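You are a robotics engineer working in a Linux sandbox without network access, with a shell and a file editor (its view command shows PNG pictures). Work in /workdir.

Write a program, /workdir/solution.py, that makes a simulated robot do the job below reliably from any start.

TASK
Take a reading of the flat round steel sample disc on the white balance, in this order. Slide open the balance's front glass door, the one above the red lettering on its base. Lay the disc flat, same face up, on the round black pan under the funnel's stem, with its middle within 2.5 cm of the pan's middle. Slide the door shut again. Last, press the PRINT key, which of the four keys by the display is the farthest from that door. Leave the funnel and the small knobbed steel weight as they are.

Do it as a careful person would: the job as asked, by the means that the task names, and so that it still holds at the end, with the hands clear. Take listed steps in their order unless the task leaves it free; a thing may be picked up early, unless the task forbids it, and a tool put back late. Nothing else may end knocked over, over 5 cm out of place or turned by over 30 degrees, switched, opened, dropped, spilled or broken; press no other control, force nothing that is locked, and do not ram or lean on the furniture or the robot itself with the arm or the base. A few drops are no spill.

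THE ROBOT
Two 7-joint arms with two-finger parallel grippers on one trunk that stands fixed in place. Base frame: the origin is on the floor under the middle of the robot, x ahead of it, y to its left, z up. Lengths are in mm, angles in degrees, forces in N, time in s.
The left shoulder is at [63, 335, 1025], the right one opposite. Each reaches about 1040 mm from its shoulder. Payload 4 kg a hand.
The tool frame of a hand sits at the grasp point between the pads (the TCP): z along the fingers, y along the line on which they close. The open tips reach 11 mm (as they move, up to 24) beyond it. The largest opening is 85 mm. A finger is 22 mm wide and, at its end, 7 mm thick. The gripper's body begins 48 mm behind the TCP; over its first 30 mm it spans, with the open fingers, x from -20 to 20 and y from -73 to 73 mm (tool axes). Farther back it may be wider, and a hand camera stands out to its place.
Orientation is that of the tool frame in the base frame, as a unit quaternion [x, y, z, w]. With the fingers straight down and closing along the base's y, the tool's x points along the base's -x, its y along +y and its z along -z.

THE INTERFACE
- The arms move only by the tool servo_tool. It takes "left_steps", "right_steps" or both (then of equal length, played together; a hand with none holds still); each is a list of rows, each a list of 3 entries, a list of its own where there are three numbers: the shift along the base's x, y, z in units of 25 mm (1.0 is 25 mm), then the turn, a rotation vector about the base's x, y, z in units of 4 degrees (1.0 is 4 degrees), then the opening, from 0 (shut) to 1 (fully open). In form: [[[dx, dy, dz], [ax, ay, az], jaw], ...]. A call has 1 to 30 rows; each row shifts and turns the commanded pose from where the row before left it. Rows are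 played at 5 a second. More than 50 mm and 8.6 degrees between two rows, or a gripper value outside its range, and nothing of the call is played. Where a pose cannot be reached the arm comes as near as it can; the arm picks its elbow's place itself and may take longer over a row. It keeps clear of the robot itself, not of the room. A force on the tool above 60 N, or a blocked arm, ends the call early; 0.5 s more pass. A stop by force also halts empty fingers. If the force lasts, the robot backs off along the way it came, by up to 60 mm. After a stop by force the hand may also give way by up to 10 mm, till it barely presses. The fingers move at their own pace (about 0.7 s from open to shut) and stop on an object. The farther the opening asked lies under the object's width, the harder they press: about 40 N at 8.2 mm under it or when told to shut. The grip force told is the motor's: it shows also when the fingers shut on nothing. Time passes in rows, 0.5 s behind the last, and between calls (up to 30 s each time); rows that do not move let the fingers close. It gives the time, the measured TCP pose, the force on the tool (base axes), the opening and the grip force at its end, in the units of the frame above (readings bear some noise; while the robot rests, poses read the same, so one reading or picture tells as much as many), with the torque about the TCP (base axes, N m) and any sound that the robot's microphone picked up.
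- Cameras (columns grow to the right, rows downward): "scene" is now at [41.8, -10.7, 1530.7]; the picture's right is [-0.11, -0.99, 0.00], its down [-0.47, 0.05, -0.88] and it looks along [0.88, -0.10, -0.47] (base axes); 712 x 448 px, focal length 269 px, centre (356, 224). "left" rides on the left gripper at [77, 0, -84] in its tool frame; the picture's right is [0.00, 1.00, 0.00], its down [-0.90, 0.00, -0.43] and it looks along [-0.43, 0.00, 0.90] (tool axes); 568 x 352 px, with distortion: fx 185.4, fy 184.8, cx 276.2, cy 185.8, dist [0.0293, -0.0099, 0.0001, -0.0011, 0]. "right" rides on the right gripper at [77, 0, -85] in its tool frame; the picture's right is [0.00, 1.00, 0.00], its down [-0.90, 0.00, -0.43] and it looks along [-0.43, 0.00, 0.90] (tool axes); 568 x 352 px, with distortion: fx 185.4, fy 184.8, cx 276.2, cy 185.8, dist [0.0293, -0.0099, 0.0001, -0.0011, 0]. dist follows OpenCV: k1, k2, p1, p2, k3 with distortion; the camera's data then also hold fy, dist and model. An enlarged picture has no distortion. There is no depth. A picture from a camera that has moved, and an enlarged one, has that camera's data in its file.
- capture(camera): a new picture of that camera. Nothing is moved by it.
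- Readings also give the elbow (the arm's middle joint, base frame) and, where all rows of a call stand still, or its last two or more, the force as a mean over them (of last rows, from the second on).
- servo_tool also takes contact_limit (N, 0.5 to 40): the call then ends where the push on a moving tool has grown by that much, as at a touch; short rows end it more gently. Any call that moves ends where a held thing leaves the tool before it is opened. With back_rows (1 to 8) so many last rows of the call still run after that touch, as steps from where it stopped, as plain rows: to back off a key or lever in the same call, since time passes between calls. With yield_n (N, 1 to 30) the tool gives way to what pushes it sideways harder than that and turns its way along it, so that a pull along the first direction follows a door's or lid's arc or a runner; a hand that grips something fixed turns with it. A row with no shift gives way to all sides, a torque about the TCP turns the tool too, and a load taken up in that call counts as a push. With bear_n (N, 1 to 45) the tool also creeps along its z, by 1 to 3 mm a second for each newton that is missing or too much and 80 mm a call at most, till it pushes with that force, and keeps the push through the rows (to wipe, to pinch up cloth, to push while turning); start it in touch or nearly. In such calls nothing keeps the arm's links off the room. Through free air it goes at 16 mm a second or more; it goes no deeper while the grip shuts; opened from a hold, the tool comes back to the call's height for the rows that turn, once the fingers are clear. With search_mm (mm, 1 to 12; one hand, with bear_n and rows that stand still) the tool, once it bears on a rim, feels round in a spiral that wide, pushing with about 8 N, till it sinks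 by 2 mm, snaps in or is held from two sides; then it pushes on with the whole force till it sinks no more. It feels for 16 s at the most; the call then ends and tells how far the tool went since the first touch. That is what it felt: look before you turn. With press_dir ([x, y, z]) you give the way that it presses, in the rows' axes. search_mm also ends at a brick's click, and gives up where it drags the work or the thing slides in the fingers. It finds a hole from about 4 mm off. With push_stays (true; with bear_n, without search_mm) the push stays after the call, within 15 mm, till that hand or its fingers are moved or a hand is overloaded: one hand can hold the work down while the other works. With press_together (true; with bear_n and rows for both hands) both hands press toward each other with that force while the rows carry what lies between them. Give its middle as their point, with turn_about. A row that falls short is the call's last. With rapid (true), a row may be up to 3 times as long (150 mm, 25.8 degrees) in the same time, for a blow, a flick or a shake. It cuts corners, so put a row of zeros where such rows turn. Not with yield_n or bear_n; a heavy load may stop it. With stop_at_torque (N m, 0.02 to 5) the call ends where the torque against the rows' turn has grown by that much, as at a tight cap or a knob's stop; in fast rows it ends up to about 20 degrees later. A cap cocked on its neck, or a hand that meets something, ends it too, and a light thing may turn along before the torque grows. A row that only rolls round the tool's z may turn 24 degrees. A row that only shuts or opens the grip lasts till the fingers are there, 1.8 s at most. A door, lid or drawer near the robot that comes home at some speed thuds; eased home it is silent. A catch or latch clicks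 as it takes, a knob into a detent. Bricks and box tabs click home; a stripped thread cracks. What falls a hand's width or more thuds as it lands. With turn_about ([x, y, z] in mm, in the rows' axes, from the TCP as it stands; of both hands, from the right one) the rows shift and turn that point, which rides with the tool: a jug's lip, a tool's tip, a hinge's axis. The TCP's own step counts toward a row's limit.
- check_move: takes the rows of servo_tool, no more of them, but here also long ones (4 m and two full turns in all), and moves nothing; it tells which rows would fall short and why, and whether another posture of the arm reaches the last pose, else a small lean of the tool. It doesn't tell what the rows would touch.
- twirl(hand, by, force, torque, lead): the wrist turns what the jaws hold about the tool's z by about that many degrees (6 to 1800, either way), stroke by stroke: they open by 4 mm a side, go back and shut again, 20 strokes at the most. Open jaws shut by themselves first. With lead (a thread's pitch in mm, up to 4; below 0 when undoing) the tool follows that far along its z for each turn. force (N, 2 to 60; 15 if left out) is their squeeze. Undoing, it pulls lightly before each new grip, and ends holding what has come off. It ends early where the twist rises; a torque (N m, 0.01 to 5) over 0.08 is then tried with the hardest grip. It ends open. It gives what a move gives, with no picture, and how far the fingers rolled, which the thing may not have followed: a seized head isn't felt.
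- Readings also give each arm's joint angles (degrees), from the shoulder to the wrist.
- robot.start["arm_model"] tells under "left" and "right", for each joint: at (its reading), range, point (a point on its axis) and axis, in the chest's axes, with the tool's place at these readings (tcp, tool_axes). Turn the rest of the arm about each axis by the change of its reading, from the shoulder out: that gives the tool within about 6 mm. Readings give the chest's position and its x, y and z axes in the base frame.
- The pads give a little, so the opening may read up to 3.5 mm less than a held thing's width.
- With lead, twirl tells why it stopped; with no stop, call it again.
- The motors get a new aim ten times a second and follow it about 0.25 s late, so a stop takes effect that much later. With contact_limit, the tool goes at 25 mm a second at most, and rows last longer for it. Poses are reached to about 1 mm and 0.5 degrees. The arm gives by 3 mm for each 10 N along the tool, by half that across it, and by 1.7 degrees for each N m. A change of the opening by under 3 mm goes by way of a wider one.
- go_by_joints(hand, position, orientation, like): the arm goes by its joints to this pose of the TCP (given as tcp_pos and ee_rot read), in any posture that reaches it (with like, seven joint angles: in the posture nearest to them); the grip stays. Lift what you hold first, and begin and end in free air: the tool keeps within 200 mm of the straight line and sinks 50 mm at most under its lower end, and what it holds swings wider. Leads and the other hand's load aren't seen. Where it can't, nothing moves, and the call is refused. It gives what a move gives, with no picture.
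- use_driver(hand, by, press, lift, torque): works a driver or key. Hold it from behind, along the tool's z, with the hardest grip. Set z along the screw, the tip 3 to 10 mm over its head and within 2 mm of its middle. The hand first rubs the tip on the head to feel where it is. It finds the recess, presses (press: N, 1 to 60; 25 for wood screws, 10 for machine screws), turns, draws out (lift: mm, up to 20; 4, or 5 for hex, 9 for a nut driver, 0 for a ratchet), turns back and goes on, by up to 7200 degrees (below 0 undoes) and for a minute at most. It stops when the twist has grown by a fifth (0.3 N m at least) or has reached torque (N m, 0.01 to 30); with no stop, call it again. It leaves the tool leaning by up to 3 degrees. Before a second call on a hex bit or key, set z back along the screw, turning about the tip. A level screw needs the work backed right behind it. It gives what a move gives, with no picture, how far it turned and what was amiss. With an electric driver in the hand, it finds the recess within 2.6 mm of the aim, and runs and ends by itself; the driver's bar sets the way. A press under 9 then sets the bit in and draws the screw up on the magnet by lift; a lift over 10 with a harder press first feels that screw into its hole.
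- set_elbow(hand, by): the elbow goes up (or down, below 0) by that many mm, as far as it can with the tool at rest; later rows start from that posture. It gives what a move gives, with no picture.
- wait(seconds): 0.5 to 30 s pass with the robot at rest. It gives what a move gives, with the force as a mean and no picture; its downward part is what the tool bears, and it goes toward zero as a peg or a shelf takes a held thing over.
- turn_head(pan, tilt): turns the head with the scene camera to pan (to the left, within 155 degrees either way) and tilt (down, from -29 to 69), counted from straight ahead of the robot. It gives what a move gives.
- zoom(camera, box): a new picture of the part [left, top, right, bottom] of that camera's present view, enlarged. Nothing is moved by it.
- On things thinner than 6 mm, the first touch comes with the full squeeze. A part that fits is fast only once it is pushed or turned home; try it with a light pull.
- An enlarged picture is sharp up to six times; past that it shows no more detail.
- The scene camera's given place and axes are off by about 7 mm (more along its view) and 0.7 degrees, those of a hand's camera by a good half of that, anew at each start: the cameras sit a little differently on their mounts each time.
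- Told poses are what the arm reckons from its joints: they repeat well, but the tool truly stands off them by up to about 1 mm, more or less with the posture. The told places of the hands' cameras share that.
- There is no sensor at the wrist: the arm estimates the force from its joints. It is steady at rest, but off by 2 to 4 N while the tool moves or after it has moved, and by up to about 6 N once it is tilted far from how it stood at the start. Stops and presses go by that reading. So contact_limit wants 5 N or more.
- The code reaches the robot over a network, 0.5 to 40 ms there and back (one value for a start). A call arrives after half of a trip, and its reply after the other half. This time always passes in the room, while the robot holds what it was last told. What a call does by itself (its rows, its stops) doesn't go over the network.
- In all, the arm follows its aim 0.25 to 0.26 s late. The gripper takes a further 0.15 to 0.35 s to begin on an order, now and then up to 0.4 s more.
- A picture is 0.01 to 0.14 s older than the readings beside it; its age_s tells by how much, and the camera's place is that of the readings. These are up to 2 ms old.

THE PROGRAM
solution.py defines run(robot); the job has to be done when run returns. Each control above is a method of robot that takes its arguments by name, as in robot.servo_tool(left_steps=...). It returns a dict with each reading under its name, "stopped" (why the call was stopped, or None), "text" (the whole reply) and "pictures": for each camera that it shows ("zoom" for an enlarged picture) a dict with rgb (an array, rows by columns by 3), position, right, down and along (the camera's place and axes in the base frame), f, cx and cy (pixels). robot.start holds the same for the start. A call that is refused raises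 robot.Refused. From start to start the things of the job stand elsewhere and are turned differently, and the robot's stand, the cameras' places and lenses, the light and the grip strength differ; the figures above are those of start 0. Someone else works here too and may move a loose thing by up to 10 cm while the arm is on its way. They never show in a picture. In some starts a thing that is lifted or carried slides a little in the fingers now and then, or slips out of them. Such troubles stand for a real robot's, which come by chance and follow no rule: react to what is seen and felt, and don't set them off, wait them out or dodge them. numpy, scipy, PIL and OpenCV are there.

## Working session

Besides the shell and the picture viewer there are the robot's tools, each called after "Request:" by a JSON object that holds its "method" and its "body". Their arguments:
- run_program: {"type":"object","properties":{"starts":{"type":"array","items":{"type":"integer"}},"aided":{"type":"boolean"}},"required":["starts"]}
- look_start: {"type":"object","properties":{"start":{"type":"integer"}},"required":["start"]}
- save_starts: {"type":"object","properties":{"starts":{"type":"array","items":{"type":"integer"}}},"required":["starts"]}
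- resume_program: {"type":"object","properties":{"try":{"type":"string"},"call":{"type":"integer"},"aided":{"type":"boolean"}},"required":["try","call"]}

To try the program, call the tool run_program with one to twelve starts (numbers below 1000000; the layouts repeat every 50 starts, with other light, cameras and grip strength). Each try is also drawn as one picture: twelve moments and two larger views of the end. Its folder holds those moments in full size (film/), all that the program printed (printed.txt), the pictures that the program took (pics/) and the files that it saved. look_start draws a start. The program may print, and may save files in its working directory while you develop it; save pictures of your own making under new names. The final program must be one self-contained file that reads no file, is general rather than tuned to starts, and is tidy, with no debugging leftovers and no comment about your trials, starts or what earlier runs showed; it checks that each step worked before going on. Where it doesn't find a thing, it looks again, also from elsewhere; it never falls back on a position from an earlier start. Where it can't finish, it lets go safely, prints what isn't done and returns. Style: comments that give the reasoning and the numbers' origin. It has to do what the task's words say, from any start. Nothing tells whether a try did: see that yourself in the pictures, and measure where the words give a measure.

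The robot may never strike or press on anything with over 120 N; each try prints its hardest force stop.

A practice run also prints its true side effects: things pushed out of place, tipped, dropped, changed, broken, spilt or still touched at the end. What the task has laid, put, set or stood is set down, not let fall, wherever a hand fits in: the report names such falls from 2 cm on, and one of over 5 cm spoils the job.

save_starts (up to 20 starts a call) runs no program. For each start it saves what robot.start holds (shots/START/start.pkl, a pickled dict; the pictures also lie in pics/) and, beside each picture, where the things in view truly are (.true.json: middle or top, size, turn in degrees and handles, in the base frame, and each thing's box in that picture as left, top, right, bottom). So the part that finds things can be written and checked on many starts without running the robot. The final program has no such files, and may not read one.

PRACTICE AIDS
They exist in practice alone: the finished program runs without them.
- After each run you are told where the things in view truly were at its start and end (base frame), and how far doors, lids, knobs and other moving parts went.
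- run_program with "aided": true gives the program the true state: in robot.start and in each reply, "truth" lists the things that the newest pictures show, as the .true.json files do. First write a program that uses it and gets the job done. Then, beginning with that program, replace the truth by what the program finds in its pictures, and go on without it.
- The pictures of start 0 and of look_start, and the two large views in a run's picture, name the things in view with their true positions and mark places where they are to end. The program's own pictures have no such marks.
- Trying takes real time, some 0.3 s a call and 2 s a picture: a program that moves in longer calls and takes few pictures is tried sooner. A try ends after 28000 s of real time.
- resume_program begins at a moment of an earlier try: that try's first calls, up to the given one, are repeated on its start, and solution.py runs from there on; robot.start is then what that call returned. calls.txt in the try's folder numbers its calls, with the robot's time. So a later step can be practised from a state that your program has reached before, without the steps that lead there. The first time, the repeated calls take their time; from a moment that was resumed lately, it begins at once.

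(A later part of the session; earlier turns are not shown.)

Request:
{"method": "run_program", "body": {"starts": [103,104,108,109,111,112,113,114,115,119,120,129], "aided": true}}

```text
start 103: the program ran to its end; ended at 127 s after 84 calls; force stops 0; side effects: none; picture: runs/016_start103/film.png
truly, at the start (base frame, mm): balance front door middle [742.0, 70.0, 1099.0], slid to 0.0 (shut 0.0, open 160.0); steel sample disc middle [542.0, 13.0, 914.0], turned -2.0 degrees; middle of the weighing pan top [825.0, 66.0, 1006.0], turned -90.0 degrees; steel check weight middle [580.0, -119.0, 930.0], turned -90.0 degrees
truly, at the end (base frame, mm): balance front door middle [742.0, 70.0, 1099.0], slid to 0.0 (shut 0.0, open 160.0); steel sample disc middle [826.0, 64.0, 1010.0], turned 29.0 degrees; middle of the weighing pan top [825.0, 66.0, 1006.0], turned -90.0 degrees; balance print key middle [897.0, -105.0, 959.0], slid to -0.0 (shut 0.0, open 2.0); balance power key middle [777.0, -105.0, 959.0], slid to -0.0 (shut 0.0, open 2.0); balance tare key middle [817.0, -105.0, 959.0], slid to -0.0 (shut 0.0, open 2.0); steel check weight middle [580.0, -119.0, 930.0], turned -90.0 degrees; balance calibrate key middle [857.0, -105.0, 959.0], slid to -0.0 (shut 0.0, open 2.0); analytical balance middle [837.0, 42.0, 1072.0], turned -90.0 degrees; weighing pan middle [837.0, 79.0, 998.0], slid to 0.2 (shut 0.0, open 3.0); balance far door middle [934.0, 66.0, 1089.0], slid to 0.0 (shut 0.0, open 160.0); control pendant plug middle [475.0, 550.0, 922.0], turned -90.0 degrees; sample number dial middle [595.0, 597.0, 1050.0], turned to 0.0 degrees (shut 0.0, open 180.0); glass vial middle [1010.0, -228.0, 942.0], turned -90.0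 degrees; glass vial middle [1010.0, -256.0, 942.0], turned -53.0 degrees; control pendant cord middle [497.0, 532.0, 919.0]
truly, parts that move: balance front door slides from 0 (shut) to 160 (open) mm: 0 at the start, 0 to 160 on the way, 0 at the end; sample number dial turns from 0 (shut) to 180 (open) degrees: 0 at the start, 0 to 0 on the way, 0 at the end; red stop button slides from 0 (shut) to 5 (open) mm: 0 at the start, 0 to 0 on the way, 0 at the end; balance print key slides from 0 (shut) to 2 (open) mm: -0 at the start, -0 to -0 on the way, -0 at the end; balance power key slides from 0 (shut) to 2 (open) mm: -0 at the start, -0 to -0 on the way, -0 at the end; balance tare key slides from 0 (shut) to 2 (open) mm: -0 at the start, -0 to -0 on the way, -0 at the end; balance calibrate key slides from 0 (shut) to 2 (open) mm: -0 at the start, -0 to -0 on the way, -0 at the end; weighing pan slides from 0 (shut) to 3 (open) mm: 0 at the start, 0 to 0.3 on the way, 0.2 at the end
Done.

start 104: the program ran to its end; ended at 155 s after 108 calls; force stops 0; side effects: none; picture: runs/016_start104/film.png
truly, at the start (base frame, mm): balance front door middle [592.0, 20.0, 1099.0], slid to 0.0 (shut 0.0, open 160.0); steel sample disc middle [370.0, -42.0, 914.0], turned 140.0 degrees; middle of the weighing pan top [675.0, 16.0, 1006.0], turned -90.0 degrees; sample number dial middle [445.0, 547.0, 1050.0], turned to 0.0 degrees (shut 0.0, open 180.0); red stop button middle [487.0, 455.0, 1117.0], slid to 0.0 (shut 0.0, open 5.0); control pendant plug middle [325.0, 500.0, 922.0], turned -90.0 degrees; control pendant cord middle [347.0, 482.0, 919.0]; control pendant middle [585.0, 562.0, 1020.0], turned -74.0 degrees; balance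 power key middle [627.0, -155.0, 959.0], slid to -0.0 (shut 0.0, open 2.0); pendant data plug middle [624.0, 438.0, 935.0], turned -74.0 degrees; balance tare key middle [667.0, -155.0, 959.0], slid to -0.0 (shut 0.0, open 2.0); steel check weight middle [430.0, -419.0, 930.0], turned -90.0 degrees; analytical balance plug middle [545.0, 320.0, 922.0], turned -90.0 degrees; analytical balance middle [687.0, -8.0, 1072.0], turned -90.0 degrees; weighing pan middle [687.0, 29.0, 998.0], slid to 0.0 (shut 0.0, open 3.0); balance calibrate key middle [707.0, -155.0, 959.0], slid to -0.0 (shut 0.0, open 2.0)
truly, at the end (base frame, mm): balance front door middle [592.0, 20.0, 1099.0], slid to 0.0 (shut 0.0, open 160.0); steel sample disc middle [677.0, 16.0, 1010.0], turned 172.0 degrees; middle of the weighing pan top [675.0, 16.0, 1006.0], turned -90.0 degrees; balance print key middle [747.0, -155.0, 959.0], slid to -0.0 (shut 0.0, open 2.0); balance power key middle [627.0, -155.0, 959.0], slid to -0.0 (shut 0.0, open 2.0); balance tare key middle [667.0, -155.0, 959.0], slid to -0.0 (shut 0.0, open 2.0); balance calibrate key middle [707.0, -155.0, 959.0], slid to -0.0 (shut 0.0, open 2.0); sample number dial middle [445.0, 547.0, 1050.0], turned to 0.0 degrees (shut 0.0, open 180.0); red stop button middle [487.0, 455.0, 1117.0], slid to 0.0 (shut 0.0, open 5.0); analytical balance middle [687.0, -8.0, 1072.0], turned -90.0 degrees; weighing pan middle [687.0, 29.0, 998.0], slid to 0.2 (shut 0.0, open 3.0); steel check weight middle [430.0, -419.0, 930.0], turned -90.0 degrees; control pendant plug middle [325.0, 500.0, 922.0], turned -90.0 degrees; control pendant cord middle [347.0, 482.0, 919.0]; balance far door middle [784.0, 16.0, 1089.0], slid to 0.0 (shut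 0.0, open 160.0); glass vial middle [860.0, -278.0, 942.0], turned -90.0 degrees
truly, parts that move: balance front door slides from 0 (shut) to 160 (open) mm: 0 at the start, 0 to 160 on the way, 0 at the end; sample number dial turns from 0 (shut) to 180 (open) degrees: 0 at the start, 0 to 0 on the way, 0 at the end; red stop button slides from 0 (shut) to 5 (open) mm: 0 at the start, 0 to 0 on the way, 0 at the end; balance power key slides from 0 (shut) to 2 (open) mm: -0 at the start, -0 to -0 on the way, -0 at the end; balance tare key slides from 0 (shut) to 2 (open) mm: -0 at the start, -0 to -0 on the way, -0 at the end; weighing pan slides from 0 (shut) to 3 (open) mm: 0 at the start, 0 to 0.3 on the way, 0.2 at the end; balance calibrate key slides from 0 (shut) to 2 (open) mm: -0 at the start, -0 to -0 on the way, -0 at the end; balance print key slides from 0 (shut) to 2 (open) mm: -0 at the start, -0 to -0 on the way, -0 at the end
The disc slipped out of the fingers.
Done.

start 108: the program ran to its end; ended at 159 s after 115 calls; force stops 0; side effects: none; picture: runs/016_start108/film.png
truly, at the start (base frame, mm): balance front door middle [592.0, 120.0, 1099.0], slid to 0.0 (shut 0.0, open 160.0); steel sample disc middle [273.0, 105.0, 914.0], turned -89.0 degrees; middle of the weighing pan top [675.0, 116.0, 1006.0], turned -90.0 degrees; balance print key middle [747.0, -55.0, 959.0], slid to -0.0 (shut 0.0, open 2.0); steel check weight middle [430.0, -139.0, 930.0], turned -90.0 degrees; balance power key middle [627.0, -55.0, 959.0], slid to -0.0 (shut 0.0, open 2.0); balance tare key middle [667.0, -55.0, 959.0], slid to -0.0 (shut 0.0, open 2.0); analytical balance cord middle [528.0, 352.0, 919.0]; balance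 calibrate key middle [707.0, -55.0, 959.0], slid to -0.0 (shut 0.0, open 2.0); analytical balance middle [687.0, 92.0, 1072.0], turned -90.0 degrees; red stop button middle [487.0, 555.0, 1117.0], slid to 0.0 (shut 0.0, open 5.0); weighing pan middle [687.0, 129.0, 998.0], slid to 0.0 (shut 0.0, open 3.0); balance data plug middle [642.0, 274.0, 941.0], turned -90.0 degrees; analytical balance plug middle [545.0, 420.0, 922.0], turned -90.0 degrees
truly, at the end (base frame, mm): balance front door middle [592.0, 120.0, 1099.0], slid to 0.0 (shut 0.0, open 160.0); steel sample disc middle [676.0, 116.0, 1010.0], turned -87.0 degrees; middle of the weighing pan top [675.0, 116.0, 1006.0], turned -90.0 degrees; balance print key middle [747.0, -55.0, 959.0], slid to -0.0 (shut 0.0, open 2.0); balance power key middle [627.0, -55.0, 959.0], slid to -0.0 (shut 0.0, open 2.0); balance tare key middle [667.0, -55.0, 959.0], slid to -0.0 (shut 0.0, open 2.0); steel check weight middle [430.0, -139.0, 930.0], turned -90.0 degrees; balance calibrate key middle [707.0, -55.0, 959.0], slid to -0.0 (shut 0.0, open 2.0); red stop button middle [487.0, 555.0, 1117.0], slid to 0.0 (shut 0.0, open 5.0); sample number dial middle [445.0, 647.0, 1050.0], turned to 0.0 degrees (shut 0.0, open 180.0); analytical balance middle [687.0, 92.0, 1072.0], turned -90.0 degrees; weighing pan middle [687.0, 129.0, 998.0], slid to 0.2 (shut 0.0, open 3.0); control pendant plug middle [325.0, 600.0, 922.0], turned -90.0 degrees; control pendant cord middle [347.0, 582.0, 919.0]; balance far door middle [784.0, 116.0, 1089.0], slid to 0.0 (shut 0.0, open 160.0); glass vial middle [860.0, -178.0, 942.0], turned -90.0 degrees
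truly, parts that move: balance front door slides from 0 (shut) to 160 (open) mm: 0 at the start, 0 to 160 on the way, 0 at the end; balance print key slides from 0 (shut) to 2 (open) mm: -0 at the start, -0 to 1.5 on the way, -0 at the end; balance power key slides from 0 (shut) to 2 (open) mm: -0 at the start, -0 to -0 on the way, -0 at the end; balance tare key slides from 0 (shut) to 2 (open) mm: -0 at the start, -0 to -0 on the way, -0 at the end; balance calibrate key slides from 0 (shut) to 2 (open) mm: -0 at the start, -0 to -0 on the way, -0 at the end; red stop button slides from 0 (shut) to 5 (open) mm: 0 at the start, 0 to 0 on the way, 0 at the end; weighing pan slides from 0 (shut) to 3 (open) mm: 0 at the start, 0 to 0.3 on the way, 0.2 at the end; sample number dial turns from 0 (shut) to 180 (open) degrees: 0 at the start, 0 to 0 on the way, 0 at the end
Done.

start 109: the program ran to its end; ended at 162 s after 116 calls; force stops 0; side effects: none; picture: runs/016_start109/film.png
truly, at the start (base frame, mm): balance front door middle [592.0, 20.0, 1099.0], slid to 0.0 (shut 0.0, open 160.0); steel sample disc middle [451.0, 29.0, 914.0], turned -90.0 degrees; middle of the weighing pan top [675.0, 16.0, 1006.0], turned -90.0 degrees; balance print key middle [747.0, -155.0, 959.0], slid to -0.0 (shut 0.0, open 2.0); steel check weight middle [465.0, -300.0, 930.0], turned -90.0 degrees; analytical balance cord middle [528.0, 252.0, 919.0]; red stop button middle [487.0, 455.0, 1117.0], slid to 0.0 (shut 0.0, open 5.0); balance power key middle [627.0, -155.0, 959.0], slid to -0.0 (shut 0.0, open 2.0); analytical balance plug middle [545.0, 320.0, 922.0], turned -90.0 degrees; balance data plug middle [642.0, 174.0, 941.0], turned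 -90.0 degrees; balance tare key middle [667.0, -155.0, 959.0], slid to -0.0 (shut 0.0, open 2.0); weighing pan middle [687.0, 29.0, 998.0], slid to 0.0 (shut 0.0, open 3.0); analytical balance middle [687.0, -8.0, 1072.0], turned -90.0 degrees; balance calibrate key middle [707.0, -155.0, 959.0], slid to -0.0 (shut 0.0, open 2.0); grey data lead middle [646.0, 306.0, 920.0]
truly, at the end (base frame, mm): balance front door middle [592.0, 20.0, 1099.0], slid to 0.0 (shut 0.0, open 160.0); steel sample disc middle [677.0, 13.0, 1010.0], turned -75.0 degrees; middle of the weighing pan top [675.0, 16.0, 1006.0], turned -90.0 degrees; balance print key middle [747.0, -155.0, 959.0], slid to -0.0 (shut 0.0, open 2.0); balance power key middle [627.0, -155.0, 959.0], slid to -0.0 (shut 0.0, open 2.0); balance tare key middle [667.0, -155.0, 959.0], slid to -0.0 (shut 0.0, open 2.0); steel check weight middle [465.0, -300.0, 930.0], turned -90.0 degrees; balance calibrate key middle [707.0, -155.0, 959.0], slid to -0.0 (shut 0.0, open 2.0); sample number dial middle [445.0, 547.0, 1050.0], turned to 0.0 degrees (shut 0.0, open 180.0); red stop button middle [487.0, 455.0, 1117.0], slid to 0.0 (shut 0.0, open 5.0); analytical balance middle [687.0, -8.0, 1072.0], turned -90.0 degrees; weighing pan middle [687.0, 29.0, 998.0], slid to 0.2 (shut 0.0, open 3.0); control pendant plug middle [325.0, 500.0, 922.0], turned -90.0 degrees; control pendant cord middle [347.0, 482.0, 919.0]; balance far door middle [784.0, 16.0, 1089.0], slid to 0.0 (shut 0.0, open 160.0); glass vial middle [860.0, -278.0, 942.0], turned -90.0 degrees
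truly, parts that move: balance front door slides from 0 (shut) to 160 (open) mm: 0 at the start, 0 to 160 on the way, 0 at the end; balance print key slides from 0 (shut) to 2 (open) mm: -0 at the start, -0 to 1.5 on the way, -0 at the end; red stop button slides from 0 (shut) to 5 (open) mm: 0 at the start, 0 to 0 on the way, 0 at the end; balance power key slides from 0 (shut) to 2 (open) mm: -0 at the start, -0 to -0 on the way, -0 at the end; balance tare key slides from 0 (shut) to 2 (open) mm: -0 at the start, -0 to -0 on the way, -0 at the end; weighing pan slides from 0 (shut) to 3 (open) mm: 0 at the start, 0 to 0.5 on the way, 0.2 at the end; balance calibrate key slides from 0 (shut) to 2 (open) mm: -0 at the start, -0 to -0 on the way, -0 at the end; sample number dial turns from 0 (shut) to 180 (open) degrees: 0 at the start, 0 to 0 on the way, 0 at the end
Done.

start 111: the program ran to its end; ended at 165 s after 119 calls; force stops 0; side effects: none; picture: runs/016_start111/film.png
truly, at the start (base frame, mm): balance front door middle [492.0, 120.0, 1099.0], slid to 0.0 (shut 0.0, open 160.0); steel sample disc middle [268.0, -44.0, 914.0], turned 52.0 degrees; middle of the weighing pan top [575.0, 116.0, 1006.0], turned -90.0 degrees; balance print key middle [647.0, -55.0, 959.0], slid to -0.0 (shut 0.0, open 2.0); steel check weight middle [330.0, -116.0, 930.0], turned -90.0 degrees; balance power key middle [527.0, -55.0, 959.0], slid to -0.0 (shut 0.0, open 2.0); balance tare key middle [567.0, -55.0, 959.0], slid to -0.0 (shut 0.0, open 2.0); weighing pan middle [587.0, 129.0, 998.0], slid to 0.0 (shut 0.0, open 3.0); analytical balance cord middle [428.0, 352.0, 919.0]; analytical balance middle [587.0, 92.0, 1072.0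], turned -90.0 degrees; balance data plug middle [542.0, 274.0, 941.0], turned -90.0 degrees; balance calibrate key middle [607.0, -55.0, 959.0], slid to -0.0 (shut 0.0, open 2.0); analytical balance plug middle [445.0, 420.0, 922.0], turned -90.0 degrees; red stop button middle [387.0, 555.0, 1117.0], slid to 0.0 (shut 0.0, open 5.0); balance far door middle [684.0, 117.0, 1089.0], slid to 0.0 (shut 0.0, open 160.0); grey data lead middle [545.0, 407.0, 920.0]
truly, at the end (base frame, mm): balance front door middle [492.0, 120.0, 1099.0], slid to 0.0 (shut 0.0, open 160.0); steel sample disc middle [576.0, 114.0, 1010.0], turned 55.0 degrees; middle of the weighing pan top [575.0, 116.0, 1006.0], turned -90.0 degrees; balance power key middle [527.0, -55.0, 959.0], slid to -0.0 (shut 0.0, open 2.0); steel check weight middle [330.0, -116.0, 930.0], turned -90.0 degrees; analytical balance middle [587.0, 92.0, 1072.0], turned -90.0 degrees; weighing pan middle [587.0, 129.0, 998.0], slid to 0.2 (shut 0.0, open 3.0); acrylic cabinet door middle [558.0, -682.0, 1163.0], turned to 0.0 degrees (shut 0.0, open 100.0); balance far door middle [684.0, 117.0, 1089.0], slid to 0.0 (shut 0.0, open 160.0); balance data plug middle [542.0, 274.0, 941.0], turned -90.0 degrees; black vial rack middle [841.0, -207.0, 923.0], turned -91.0 degrees
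truly, parts that move: balance front door slides from 0 (shut) to 160 (open) mm: 0 at the start, 0 to 160 on the way, 0 at the end; balance print key slides from 0 (shut) to 2 (open) mm: -0 at the start, -0 to -0 on the way, -0 at the end; balance power key slides from 0 (shut) to 2 (open) mm: -0 at the start, -0 to -0 on the way, -0 at the end; balance tare key slides from 0 (shut) to 2 (open) mm: -0 at the start, -0 to -0 on the way, -0 at the end; weighing pan slides from 0 (shut) to 3 (open) mm: 0 at the start, 0 to 0.3 on the way, 0.2 at the end; balance calibrate key slides from 0 (shut) to 2 (open) mm: -0 at the start, -0 to -0 on the way, -0 at the end; red stop button slides from 0 (shut) to 5 (open) mm: 0 at the start, 0 to 0 on the way, 0 at the end; balance far door slides from 0 (shut) to 160 (open) mm: 0 at the start, 0 to 0 on the way, 0 at the end
Done.

start 112: the program ran to its end; ended at 135 s after 93 calls; force stops 0; side effects: none; picture: runs/016_start112/film.png
truly, at the start (base frame, mm): balance front door middle [642.0, 70.0, 1099.0], slid to 0.0 (shut 0.0, open 160.0); steel sample disc middle [347.0, -178.0, 914.0], turned 145.0 degrees; middle of the weighing pan top [725.0, 66.0, 1006.0], turned -90.0 degrees; balance print key middle [797.0, -105.0, 959.0], slid to -0.0 (shut 0.0, open 2.0); analytical balance cord middle [578.0, 302.0, 919.0]; steel check weight middle [480.0, -411.0, 930.0], turned -90.0 degrees; weighing pan middle [737.0, 79.0, 998.0], slid to 0.0 (shut 0.0, open 3.0); analytical balance middle [737.0, 42.0, 1072.0], turned -90.0 degrees; balance data plug middle [692.0, 224.0, 941.0], turned -90.0 degrees; red stop button middle [537.0, 505.0, 1117.0], slid to 0.0 (shut 0.0, open 5.0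); balance power key middle [677.0, -105.0, 959.0], slid to -0.0 (shut 0.0, open 2.0); analytical balance plug middle [595.0, 370.0, 922.0], turned -90.0 degrees
truly, at the end (base frame, mm): balance front door middle [642.0, 70.0, 1099.0], slid to 0.0 (shut 0.0, open 160.0); steel sample disc middle [727.0, 65.0, 1010.0], turned -152.0 degrees; middle of the weighing pan top [725.0, 66.0, 1006.0], turned -90.0 degrees; balance print key middle [797.0, -105.0, 959.0], slid to -0.0 (shut 0.0, open 2.0); balance power key middle [677.0, -105.0, 959.0], slid to -0.0 (shut 0.0, open 2.0); balance tare key middle [717.0, -105.0, 959.0], slid to -0.0 (shut 0.0, open 2.0); balance calibrate key middle [757.0, -105.0, 959.0], slid to -0.0 (shut 0.0, open 2.0); sample number dial middle [494.0, 597.0, 1050.0], turned to 0.0 degrees (shut 0.0, open 180.0); analytical balance middle [737.0, 42.0, 1072.0], turned -90.0 degrees; red stop button middle [537.0, 505.0, 1117.0], slid to 0.0 (shut 0.0, open 5.0); weighing pan middle [737.0, 79.0, 998.0], slid to 0.2 (shut 0.0, open 3.0); control pendant plug middle [375.0, 550.0, 922.0], turned -90.0 degrees; control pendant cord middle [397.0, 532.0, 919.0]; steel check weight middle [480.0, -411.0, 930.0], turned -90.0 degrees; balance far door middle [834.0, 67.0, 1089.0], slid to 0.0 (shut 0.0, open 160.0); glass vial middle [910.0, -227.0, 942.0], turned -90.0 degrees
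truly, parts that move: balance front door slides from 0 (shut) to 160 (open) mm: 0 at the start, 0 to 160 on the way, 0 at the end; balance print key slides from 0 (shut) to 2 (open) mm: -0 at the start, -0 to 1.5 on the way, -0 at the end; weighing pan slides from 0 (shut) to 3 (open) mm: 0 at the start, 0 to 0.4 on the way, 0.2 at the end; red stop button slides from 0 (shut) to 5 (open) mm: 0 at the start, 0 to 0 on the way, 0 at the end; balance power key slides from 0 (shut) to 2 (open) mm: -0 at the start, -0 to -0 on the way, -0 at the end; sample number dial turns from 0 (shut) to 180 (open) degrees: 0 at the start, 0 to 0 on the way, 0 at the end; balance tare key slides from 0 (shut) to 2 (open) mm: -0 at the start, -0 to -0 on the way, -0 at the end; balance calibrate key slides from 0 (shut) to 2 (open) mm: -0 at the start, -0 to -0 on the way, -0 at the end
Done.

start 113: the program ran to its end; ended at 132 s after 90 calls; force stops 0; side effects: none; picture: runs/016_start113/film.png
truly, at the start (base frame, mm): balance front door middle [592.0, 120.0, 1099.0], slid to 0.0 (shut 0.0, open 160.0); steel sample disc middle [515.0, -232.0, 914.0], turned 39.0 degrees; middle of the weighing pan top [675.0, 116.0, 1006.0], turned -90.0 degrees; steel check weight middle [430.0, -326.0, 930.0], turned -90.0 degrees; analytical balance cord middle [528.0, 352.0, 919.0]; weighing pan middle [687.0, 129.0, 998.0], slid to 0.0 (shut 0.0, open 3.0); analytical balance middle [687.0, 92.0, 1072.0], turned -90.0 degrees; balance data plug middle [642.0, 274.0, 941.0], turned -90.0 degrees; balance power key middle [627.0, -55.0, 959.0], slid to -0.0 (shut 0.0, open 2.0); red stop button middle [487.0, 555.0, 1117.0], slid to 0.0 (shut 0.0, open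 5.0); analytical balance plug middle [545.0, 420.0, 922.0], turned -90.0 degrees; balance tare key middle [667.0, -55.0, 959.0], slid to -0.0 (shut 0.0, open 2.0)
truly, at the end (base frame, mm): balance front door middle [592.0, 120.0, 1099.0], slid to 0.0 (shut 0.0, open 160.0); steel sample disc middle [677.0, 115.0, 1010.0], turned 116.0 degrees; middle of the weighing pan top [675.0, 116.0, 1006.0], turned -90.0 degrees; balance print key middle [747.0, -55.0, 959.0], slid to -0.0 (shut 0.0, open 2.0); balance power key middle [627.0, -55.0, 959.0], slid to -0.0 (shut 0.0, open 2.0); balance tare key middle [667.0, -55.0, 959.0], slid to -0.0 (shut 0.0, open 2.0); balance calibrate key middle [707.0, -55.0, 959.0], slid to -0.0 (shut 0.0, open 2.0); red stop button middle [487.0, 555.0, 1117.0], slid to 0.0 (shut 0.0, open 5.0); sample number dial middle [445.0, 647.0, 1050.0], turned to 0.0 degrees (shut 0.0, open 180.0); analytical balance middle [687.0, 92.0, 1072.0], turned -90.0 degrees; weighing pan middle [687.0, 129.0, 998.0], slid to 0.2 (shut 0.0, open 3.0); control pendant plug middle [325.0, 600.0, 922.0], turned -90.0 degrees; steel check weight middle [430.0, -326.0, 930.0], turned -90.0 degrees; control pendant cord middle [347.0, 582.0, 919.0]; balance far door middle [784.0, 116.0, 1089.0], slid to 0.0 (shut 0.0, open 160.0); glass vial middle [860.0, -178.0, 942.0], turned -90.0 degrees
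truly, parts that move: balance front door slides from 0 (shut) to 160 (open) mm: 0 at the start, 0 to 160 on the way, 0 at the end; weighing pan slides from 0 (shut) to 3 (open) mm: 0 at the start, 0 to 0.3 on the way, 0.2 at the end; balance power key slides from 0 (shut) to 2 (open) mm: -0 at the start, -0 to -0 on the way, -0 at the end; red stop button slides from 0 (shut) to 5 (open) mm: 0 at the start, 0 to 0 on the way, 0 at the end; balance tare key slides from 0 (shut) to 2 (open) mm: -0 at the start, -0 to -0 on the way, -0 at the end; sample number dial turns from 0 (shut) to 180 (open) degrees: 0 at the start, 0 to 0 on the way, 0 at the end; balance calibrate key slides from 0 (shut) to 2 (open) mm: -0 at the start, -0 to -0 on the way, -0 at the end; balance print key slides from 0 (shut) to 2 (open) mm: -0 at the start, -0 to -0 on the way, -0 at the end
Done.

start 114: the program ran to its end; ended at 162 s after 116 calls; force stops 0; side effects: none; picture: runs/016_start114/film.png
truly, at the start (base frame, mm): balance front door middle [592.0, 20.0, 1099.0], slid to 0.0 (shut 0.0, open 160.0); steel sample disc middle [275.0, 110.0, 914.0], turned 103.0 degrees; middle of the weighing pan top [675.0, 16.0, 1006.0], turned -90.0 degrees; steel check weight middle [430.0, -111.0, 930.0], turned -90.0 degrees; analytical balance cord middle [528.0, 252.0, 919.0]; red stop button middle [487.0, 455.0, 1117.0], slid to 0.0 (shut 0.0, open 5.0); analytical balance plug middle [545.0, 320.0, 922.0], turned -90.0 degrees; balance data plug middle [642.0, 174.0, 941.0], turned -90.0 degrees; weighing pan middle [687.0, 29.0, 998.0], slid to 0.0 (shut 0.0, open 3.0); balance power key middle [627.0, -155.0, 959.0], slid to -0.0 (shut 0.0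, open 2.0); analytical balance middle [687.0, -8.0, 1072.0], turned -90.0 degrees; balance tare key middle [667.0, -155.0, 959.0], slid to -0.0 (shut 0.0, open 2.0); grey data lead middle [646.0, 306.0, 920.0]; control pendant cord middle [347.0, 482.0, 919.0]
truly, at the end (base frame, mm): balance front door middle [592.0, 20.0, 1099.0], slid to 0.0 (shut 0.0, open 160.0); steel sample disc middle [677.0, 16.0, 1010.0], turned 105.0 degrees; middle of the weighing pan top [675.0, 16.0, 1006.0], turned -90.0 degrees; balance print key middle [747.0, -155.0, 959.0], slid to -0.0 (shut 0.0, open 2.0); balance power key middle [627.0, -155.0, 959.0], slid to -0.0 (shut 0.0, open 2.0); balance tare key middle [667.0, -155.0, 959.0], slid to -0.0 (shut 0.0, open 2.0); balance calibrate key middle [707.0, -155.0, 959.0], slid to -0.0 (shut 0.0, open 2.0); steel check weight middle [430.0, -111.0, 930.0], turned -90.0 degrees; sample number dial middle [445.0, 547.0, 1050.0], turned to 0.0 degrees (shut 0.0, open 180.0); red stop button middle [487.0, 455.0, 1117.0], slid to 0.0 (shut 0.0, open 5.0); analytical balance middle [687.0, -8.0, 1072.0], turned -90.0 degrees; weighing pan middle [687.0, 29.0, 998.0], slid to 0.2 (shut 0.0, open 3.0); control pendant plug middle [325.0, 500.0, 922.0], turned -90.0 degrees; control pendant cord middle [347.0, 482.0, 919.0]; balance far door middle [784.0, 16.0, 1089.0], slid to 0.0 (shut 0.0, open 160.0); glass vial middle [860.0, -278.0, 942.0], turned -90.0 degrees
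truly, parts that move: balance front door slides from 0 (shut) to 160 (open) mm: 0 at the start, 0 to 160 on the way, 0 at the end; red stop button slides from 0 (shut) to 5 (open) mm: 0 at the start, 0 to 0 on the way, 0 at the end; weighing pan slides from 0 (shut) to 3 (open) mm: 0 at the start, 0 to 0.3 on the way, 0.2 at the end; balance power key slides from 0 (shut) to 2 (open) mm: -0 at the start, -0 to -0 on the way, -0 at the end; balance tare key slides from 0 (shut) to 2 (open) mm: -0 at the start, -0 to -0 on the way, -0 at the end; sample number dial turns from 0 (shut) to 180 (open) degrees: 0 at the start, 0 to 0 on the way, 0 at the end; balance print key slides from 0 (shut) to 2 (open) mm: -0 at the start, -0 to -0 on the way, -0 at the end; balance calibrate key slides from 0 (shut) to 2 (open) mm: -0 at the start, -0 to -0 on the way, -0 at the end
Done.

start 115: the program ran to its end; ended at 136 s after 91 calls; force stops 0; side effects: none; picture: runs/016_start115/film.png
truly, at the start (base frame, mm): balance front door middle [692.0, 120.0, 1099.0], slid to 0.0 (shut 0.0, open 160.0); steel sample disc middle [442.0, -147.0, 914.0], turned 2.0 degrees; middle of the weighing pan top [775.0, 116.0, 1006.0], turned -90.0 degrees; balance print key middle [847.0, -55.0, 959.0], slid to -0.0 (shut 0.0, open 2.0); steel check weight middle [477.0, -200.0, 930.0], turned -90.0 degrees
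truly, at the end (base frame, mm): balance front door middle [692.0, 120.0, 1099.0], slid to 0.0 (shut 0.0, open 160.0); steel sample disc middle [776.0, 114.0, 1010.0], turned 64.0 degrees; middle of the weighing pan top [775.0, 116.0, 1006.0], turned -90.0 degrees; balance print key middle [847.0, -55.0, 959.0], slid to -0.0 (shut 0.0, open 2.0); balance power key middle [727.0, -55.0, 959.0], slid to -0.0 (shut 0.0, open 2.0); balance tare key middle [767.0, -55.0, 959.0], slid to -0.0 (shut 0.0, open 2.0); balance calibrate key middle [807.0, -55.0, 959.0], slid to -0.0 (shut 0.0, open 2.0); steel check weight middle [477.0, -200.0, 930.0], turned -90.0 degrees; analytical balance middle [787.0, 92.0, 1072.0], turned -90.0 degrees; weighing pan middle [787.0, 129.0, 998.0], slid to 0.2 (shut 0.0, open 3.0); red stop button middle [587.0, 555.0, 1117.0], slid to 0.0 (shut 0.0, open 5.0); sample number dial middle [545.0, 647.0, 1050.0], turned to 0.0 degrees (shut 0.0, open 180.0); control pendant plug middle [425.0, 600.0, 922.0], turned -90.0 degrees; balance far door middle [884.0, 116.0, 1089.0], slid to 0.0 (shut 0.0, open 160.0); control pendant cord middle [447.0, 582.0, 919.0]; glass vial middle [960.0, -178.0, 942.0], turned -90.0 degrees
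truly, parts that move: balance front door slides from 0 (shut) to 160 (open) mm: 0 at the start, 0 to 160 on the way, 0 at the end; balance print key slides from 0 (shut) to 2 (open) mm: -0 at the start, -0 to 1.5 on the way, -0 at the end; sample number dial turns from 0 (shut) to 180 (open) degrees: 0 at the start, 0 to 0 on the way, 0 at the end; red stop button slides from 0 (shut) to 5 (open) mm: 0 at the start, 0 to 0 on the way, 0 at the end; balance power key slides from 0 (shut) to 2 (open) mm: -0 at the start, -0 to -0 on the way, -0 at the end; balance tare key slides from 0 (shut) to 2 (open) mm: -0 at the start, -0 to -0 on the way, -0 at the end; balance calibrate key slides from 0 (shut) to 2 (open) mm: -0 at the start, -0 to -0 on the way, -0 at the end; weighing pan slides from 0 (shut) to 3 (open) mm: 0 at the start, 0 to 0.3 on the way, 0.2 at the end
Done.

start 119: the program ran to its end; ended at 133 s after 91 calls; force stops 0; side effects: none; picture: runs/016_start119/film.png
truly, at the start (base frame, mm): balance front door middle [592.0, 120.0, 1099.0], slid to 0.0 (shut 0.0, open 160.0); steel sample disc middle [472.0, -160.0, 914.0], turned -92.0 degrees; middle of the weighing pan top [675.0, 116.0, 1006.0], turned -90.0 degrees; red stop button middle [487.0, 555.0, 1117.0], slid to 0.0 (shut 0.0, open 5.0); sample number dial middle [445.0, 647.0, 1050.0], turned to 0.0 degrees (shut 0.0, open 180.0); control pendant plug middle [325.0, 600.0, 922.0], turned -90.0 degrees; control pendant cord middle [347.0, 582.0, 919.0]; steel check weight middle [353.0, -200.0, 930.0], turned -90.0 degrees; control pendant middle [585.0, 662.0, 1020.0], turned -74.0 degrees; analytical balance plug middle [545.0, 420.0, 922.0], turned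 -90.0 degrees; balance power key middle [627.0, -55.0, 959.0], slid to -0.0 (shut 0.0, open 2.0); pendant data plug middle [624.0, 538.0, 935.0], turned -74.0 degrees; analytical balance cord middle [528.0, 352.0, 919.0]; balance tare key middle [667.0, -55.0, 959.0], slid to -0.0 (shut 0.0, open 2.0)
truly, at the end (base frame, mm): balance front door middle [592.0, 120.0, 1099.0], slid to 0.0 (shut 0.0, open 160.0); steel sample disc middle [677.0, 114.0, 1010.0], turned -33.0 degrees; middle of the weighing pan top [675.0, 116.0, 1006.0], turned -90.0 degrees; balance print key middle [747.0, -55.0, 959.0], slid to -0.0 (shut 0.0, open 2.0); balance power key middle [627.0, -55.0, 959.0], slid to -0.0 (shut 0.0, open 2.0); balance tare key middle [667.0, -55.0, 959.0], slid to -0.0 (shut 0.0, open 2.0); balance calibrate key middle [707.0, -55.0, 959.0], slid to -0.0 (shut 0.0, open 2.0); red stop button middle [487.0, 555.0, 1117.0], slid to 0.0 (shut 0.0, open 5.0); sample number dial middle [445.0, 647.0, 1050.0], turned to 0.0 degrees (shut 0.0, open 180.0); analytical balance middle [687.0, 92.0, 1072.0], turned -90.0 degrees; steel check weight middle [353.0, -200.0, 930.0], turned -90.0 degrees; weighing pan middle [687.0, 129.0, 998.0], slid to 0.2 (shut 0.0, open 3.0); control pendant plug middle [325.0, 600.0, 922.0], turned -90.0 degrees; control pendant cord middle [347.0, 582.0, 919.0]; balance far door middle [784.0, 117.0, 1089.0], slid to 0.0 (shut 0.0, open 160.0); glass vial middle [860.0, -178.0, 942.0], turned -90.0 degrees
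truly, parts that move: balance front door slides from 0 (shut) to 160 (open) mm: 0 at the start, 0 to 160 on the way, 0 at the end; red stop button slides from 0 (shut) to 5 (open) mm: 0 at the start, 0 to 0 on the way, 0 at the end; sample number dial turns from 0 (shut) to 180 (open) degrees: 0 at the start, 0 to 0 on the way, 0 at the end; balance power key slides from 0 (shut) to 2 (open) mm: -0 at the start, -0 to -0 on the way, -0 at the end; balance tare key slides from 0 (shut) to 2 (open) mm: -0 at the start, -0 to -0 on the way, -0 at the end; balance calibrate key slides from 0 (shut) to 2 (open) mm: -0 at the start, -0 to -0 on the way, -0 at the end; balance print key slides from 0 (shut) to 2 (open) mm: -0 at the start, -0 to -0 on the way, -0 at the end; weighing pan slides from 0 (shut) to 3 (open) mm: 0 at the start, 0 to 0.6 on the way, 0.2 at the end
Done.

start 120: the program ran to its end; ended at 134 s after 90 calls; force stops 0; side effects: none; picture: runs/016_start120/film.png
truly, at the start (base frame, mm): balance front door middle [742.0, 70.0, 1099.0], slid to 0.0 (shut 0.0, open 160.0); steel sample disc middle [488.0, -120.0, 914.0], turned 133.0 degrees; middle of the weighing pan top [825.0, 66.0, 1006.0], turned -90.0 degrees; balance print key middle [897.0, -105.0, 959.0], slid to -0.0 (shut 0.0, open 2.0)
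truly, at the end (base frame, mm): balance front door middle [742.0, 70.0, 1099.0], slid to 0.0 (shut 0.0, open 160.0); steel sample disc middle [827.0, 64.0, 1010.0], turned -166.0 degrees; middle of the weighing pan top [825.0, 66.0, 1006.0], turned -90.0 degrees; balance print key middle [897.0, -105.0, 959.0], slid to -0.0 (shut 0.0, open 2.0); balance power key middle [777.0, -105.0, 959.0], slid to -0.0 (shut 0.0, open 2.0); balance tare key middle [817.0, -105.0, 959.0], slid to -0.0 (shut 0.0, open 2.0); balance calibrate key middle [857.0, -105.0, 959.0], slid to -0.0 (shut 0.0, open 2.0); analytical balance middle [837.0, 42.0, 1072.0], turned -90.0 degrees; weighing pan middle [837.0, 79.0, 998.0], slid to 0.2 (shut 0.0, open 3.0); steel check weight middle [580.0, -426.0, 930.0], turned -90.0 degrees; balance far door middle [934.0, 66.0, 1089.0], slid to 0.0 (shut 0.0, open 160.0); control pendant plug middle [475.0, 550.0, 922.0], turned -90.0 degrees; sample number dial middle [595.0, 597.0, 1050.0], turned to 0.0 degrees (shut 0.0, open 180.0); glass vial middle [1010.0, -228.0, 942.0], turned -90.0 degrees; glass vial middle [1010.0, -256.0, 942.0], turned -53.0 degrees; control pendant cord middle [497.0, 532.0, 919.0]
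truly, parts that move: balance front door slides from 0 (shut) to 160 (open) mm: 0 at the start, 0 to 160 on the way, 0 at the end; balance print key slides from 0 (shut) to 2 (open) mm: -0 at the start, -0 to 1.5 on the way, -0 at the end; sample number dial turns from 0 (shut) to 180 (open) degrees: 0 at the start, 0 to 0 on the way, 0 at the end; balance power key slides from 0 (shut) to 2 (open) mm: -0 at the start, -0 to -0 on the way, -0 at the end; balance tare key slides from 0 (shut) to 2 (open) mm: -0 at the start, -0 to -0 on the way, -0 at the end; balance calibrate key slides from 0 (shut) to 2 (open) mm: -0 at the start, -0 to -0 on the way, -0 at the end; weighing pan slides from 0 (shut) to 3 (open) mm: 0 at the start, 0 to 0.3 on the way, 0.2 at the end; balance far door slides from 0 (shut) to 160 (open) mm: 0 at the start, 0 to 0 on the way, 0 at the end
Done.

start 129: the program ran to its end; ended at 127 s after 91 calls; force stops 0; side effects: none; picture: runs/016_start129/film.png
truly, at the start (base frame, mm): balance front door middle [542.0, 70.0, 1099.0], slid to 0.0 (shut 0.0, open 160.0); steel sample disc middle [480.0, 133.0, 914.0], turned -166.0 degrees; middle of the weighing pan top [625.0, 66.0, 1006.0], turned -90.0 degrees; balance print key middle [697.0, -105.0, 959.0], slid to -0.0 (shut 0.0, open 2.0); steel check weight middle [458.0, -250.0, 930.0], turned -90.0 degrees; balance power key middle [577.0, -105.0, 959.0], slid to -0.0 (shut 0.0, open 2.0); analytical balance cord middle [478.0, 302.0, 919.0]; red stop button middle [437.0, 505.0, 1117.0], slid to 0.0 (shut 0.0, open 5.0); balance tare key middle [617.0, -105.0, 959.0], slid to -0.0 (shut 0.0, open 2.0); balance data plug middle [592.0, 224.0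, 941.0], turned -90.0 degrees; analytical balance plug middle [495.0, 370.0, 922.0], turned -90.0 degrees; weighing pan middle [637.0, 79.0, 998.0], slid to 0.0 (shut 0.0, open 3.0); analytical balance middle [637.0, 42.0, 1072.0], turned -90.0 degrees; balance calibrate key middle [657.0, -105.0, 959.0], slid to -0.0 (shut 0.0, open 2.0); grey data lead middle [596.0, 356.0, 920.0]; balance far door middle [734.0, 67.0, 1089.0], slid to 0.0 (shut 0.0, open 160.0)
truly, at the end (base frame, mm): balance front door middle [542.0, 70.0, 1099.0], slid to 0.0 (shut 0.0, open 160.0); steel sample disc middle [626.0, 65.0, 1010.0], turned -164.0 degrees; middle of the weighing pan top [625.0, 66.0, 1006.0], turned -90.0 degrees; balance print key middle [697.0, -105.0, 959.0], slid to -0.0 (shut 0.0, open 2.0); balance power key middle [577.0, -105.0, 959.0], slid to -0.0 (shut 0.0, open 2.0); balance tare key middle [617.0, -105.0, 959.0], slid to -0.0 (shut 0.0, open 2.0); steel check weight middle [458.0, -250.0, 930.0], turned -90.0 degrees; red stop button middle [437.0, 505.0, 1117.0], slid to 0.0 (shut 0.0, open 5.0); sample number dial middle [395.0, 597.0, 1050.0], turned to 0.0 degrees (shut 0.0, open 180.0); balance calibrate key middle [657.0, -105.0, 959.0], slid to -0.0 (shut 0.0, open 2.0); analytical balance middle [637.0, 42.0, 1072.0], turned -90.0 degrees; weighing pan middle [637.0, 79.0, 998.0], slid to 0.2 (shut 0.0, open 3.0); control pendant plug middle [275.0, 550.0, 922.0], turned -90.0 degrees; control pendant cord middle [297.0, 532.0, 919.0]; balance far door middle [734.0, 67.0, 1089.0], slid to 0.0 (shut 0.0, open 160.0); control pendant middle [535.0, 612.0, 1020.0], turned -74.0 degrees
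truly, parts that move: balance front door slides from 0 (shut) to 160 (open) mm: 0 at the start, 0 to 160 on the way, 0 at the end; balance print key slides from 0 (shut) to 2 (open) mm: -0 at the start, -0 to -0 on the way, -0 at the end; balance power key slides from 0 (shut) to 2 (open) mm: -0 at the start, -0 to -0 on the way, -0 at the end; red stop button slides from 0 (shut) to 5 (open) mm: 0 at the start, 0 to 0 on the way, 0 at the end; balance tare key slides from 0 (shut) to 2 (open) mm: -0 at the start, -0 to -0 on the way, -0 at the end; weighing pan slides from 0 (shut) to 3 (open) mm: 0 at the start, 0 to 0.3 on the way, 0.2 at the end; balance calibrate key slides from 0 (shut) to 2 (open) mm: -0 at the start, -0 to -0 on the way, -0 at the end; balance far door slides from 0 (shut) to 160 (open) mm: 0 at the start, 0 to 0 on the way, 0 at the end
Done.
```

```bash
cd /workdir; ls; ls dev; wc -l dev/p*.py; cat dev/build.sh
```

```text
dev
dev_bak_013
pics
runs
shots
solution.py
start0
summ.py
ba.pkl
ba.py
build.sh
cal.pkl
collect.py
dat.py
drop.py
e1.py
e2.py
e3.py
kin.py
lib.py
mont.py
p1_head.py
p2_vision.py
p3_hand.py
p4_job.py
pk.py
plan_test.py
slips.py
spy.py
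stand.py
stub.py
t0.py
t1.py
t2.py
t3.py
t5.py
v0.py
v1.py
  194 dev/p1_head.py
  181 dev/p2_vision.py
  139 dev/p3_hand.py
  603 dev/p4_job.py
   32 dev/pk.py
   12 dev/plan_test.py
 1161 total
#!/bin/sh
cd /workdir; cat dev/p1_head.py dev/p2_vision.py dev/p3_hand.py dev/p4_job.py "$@" > solution.py; python -c "import solution" ; rm -rf __pycache__
```

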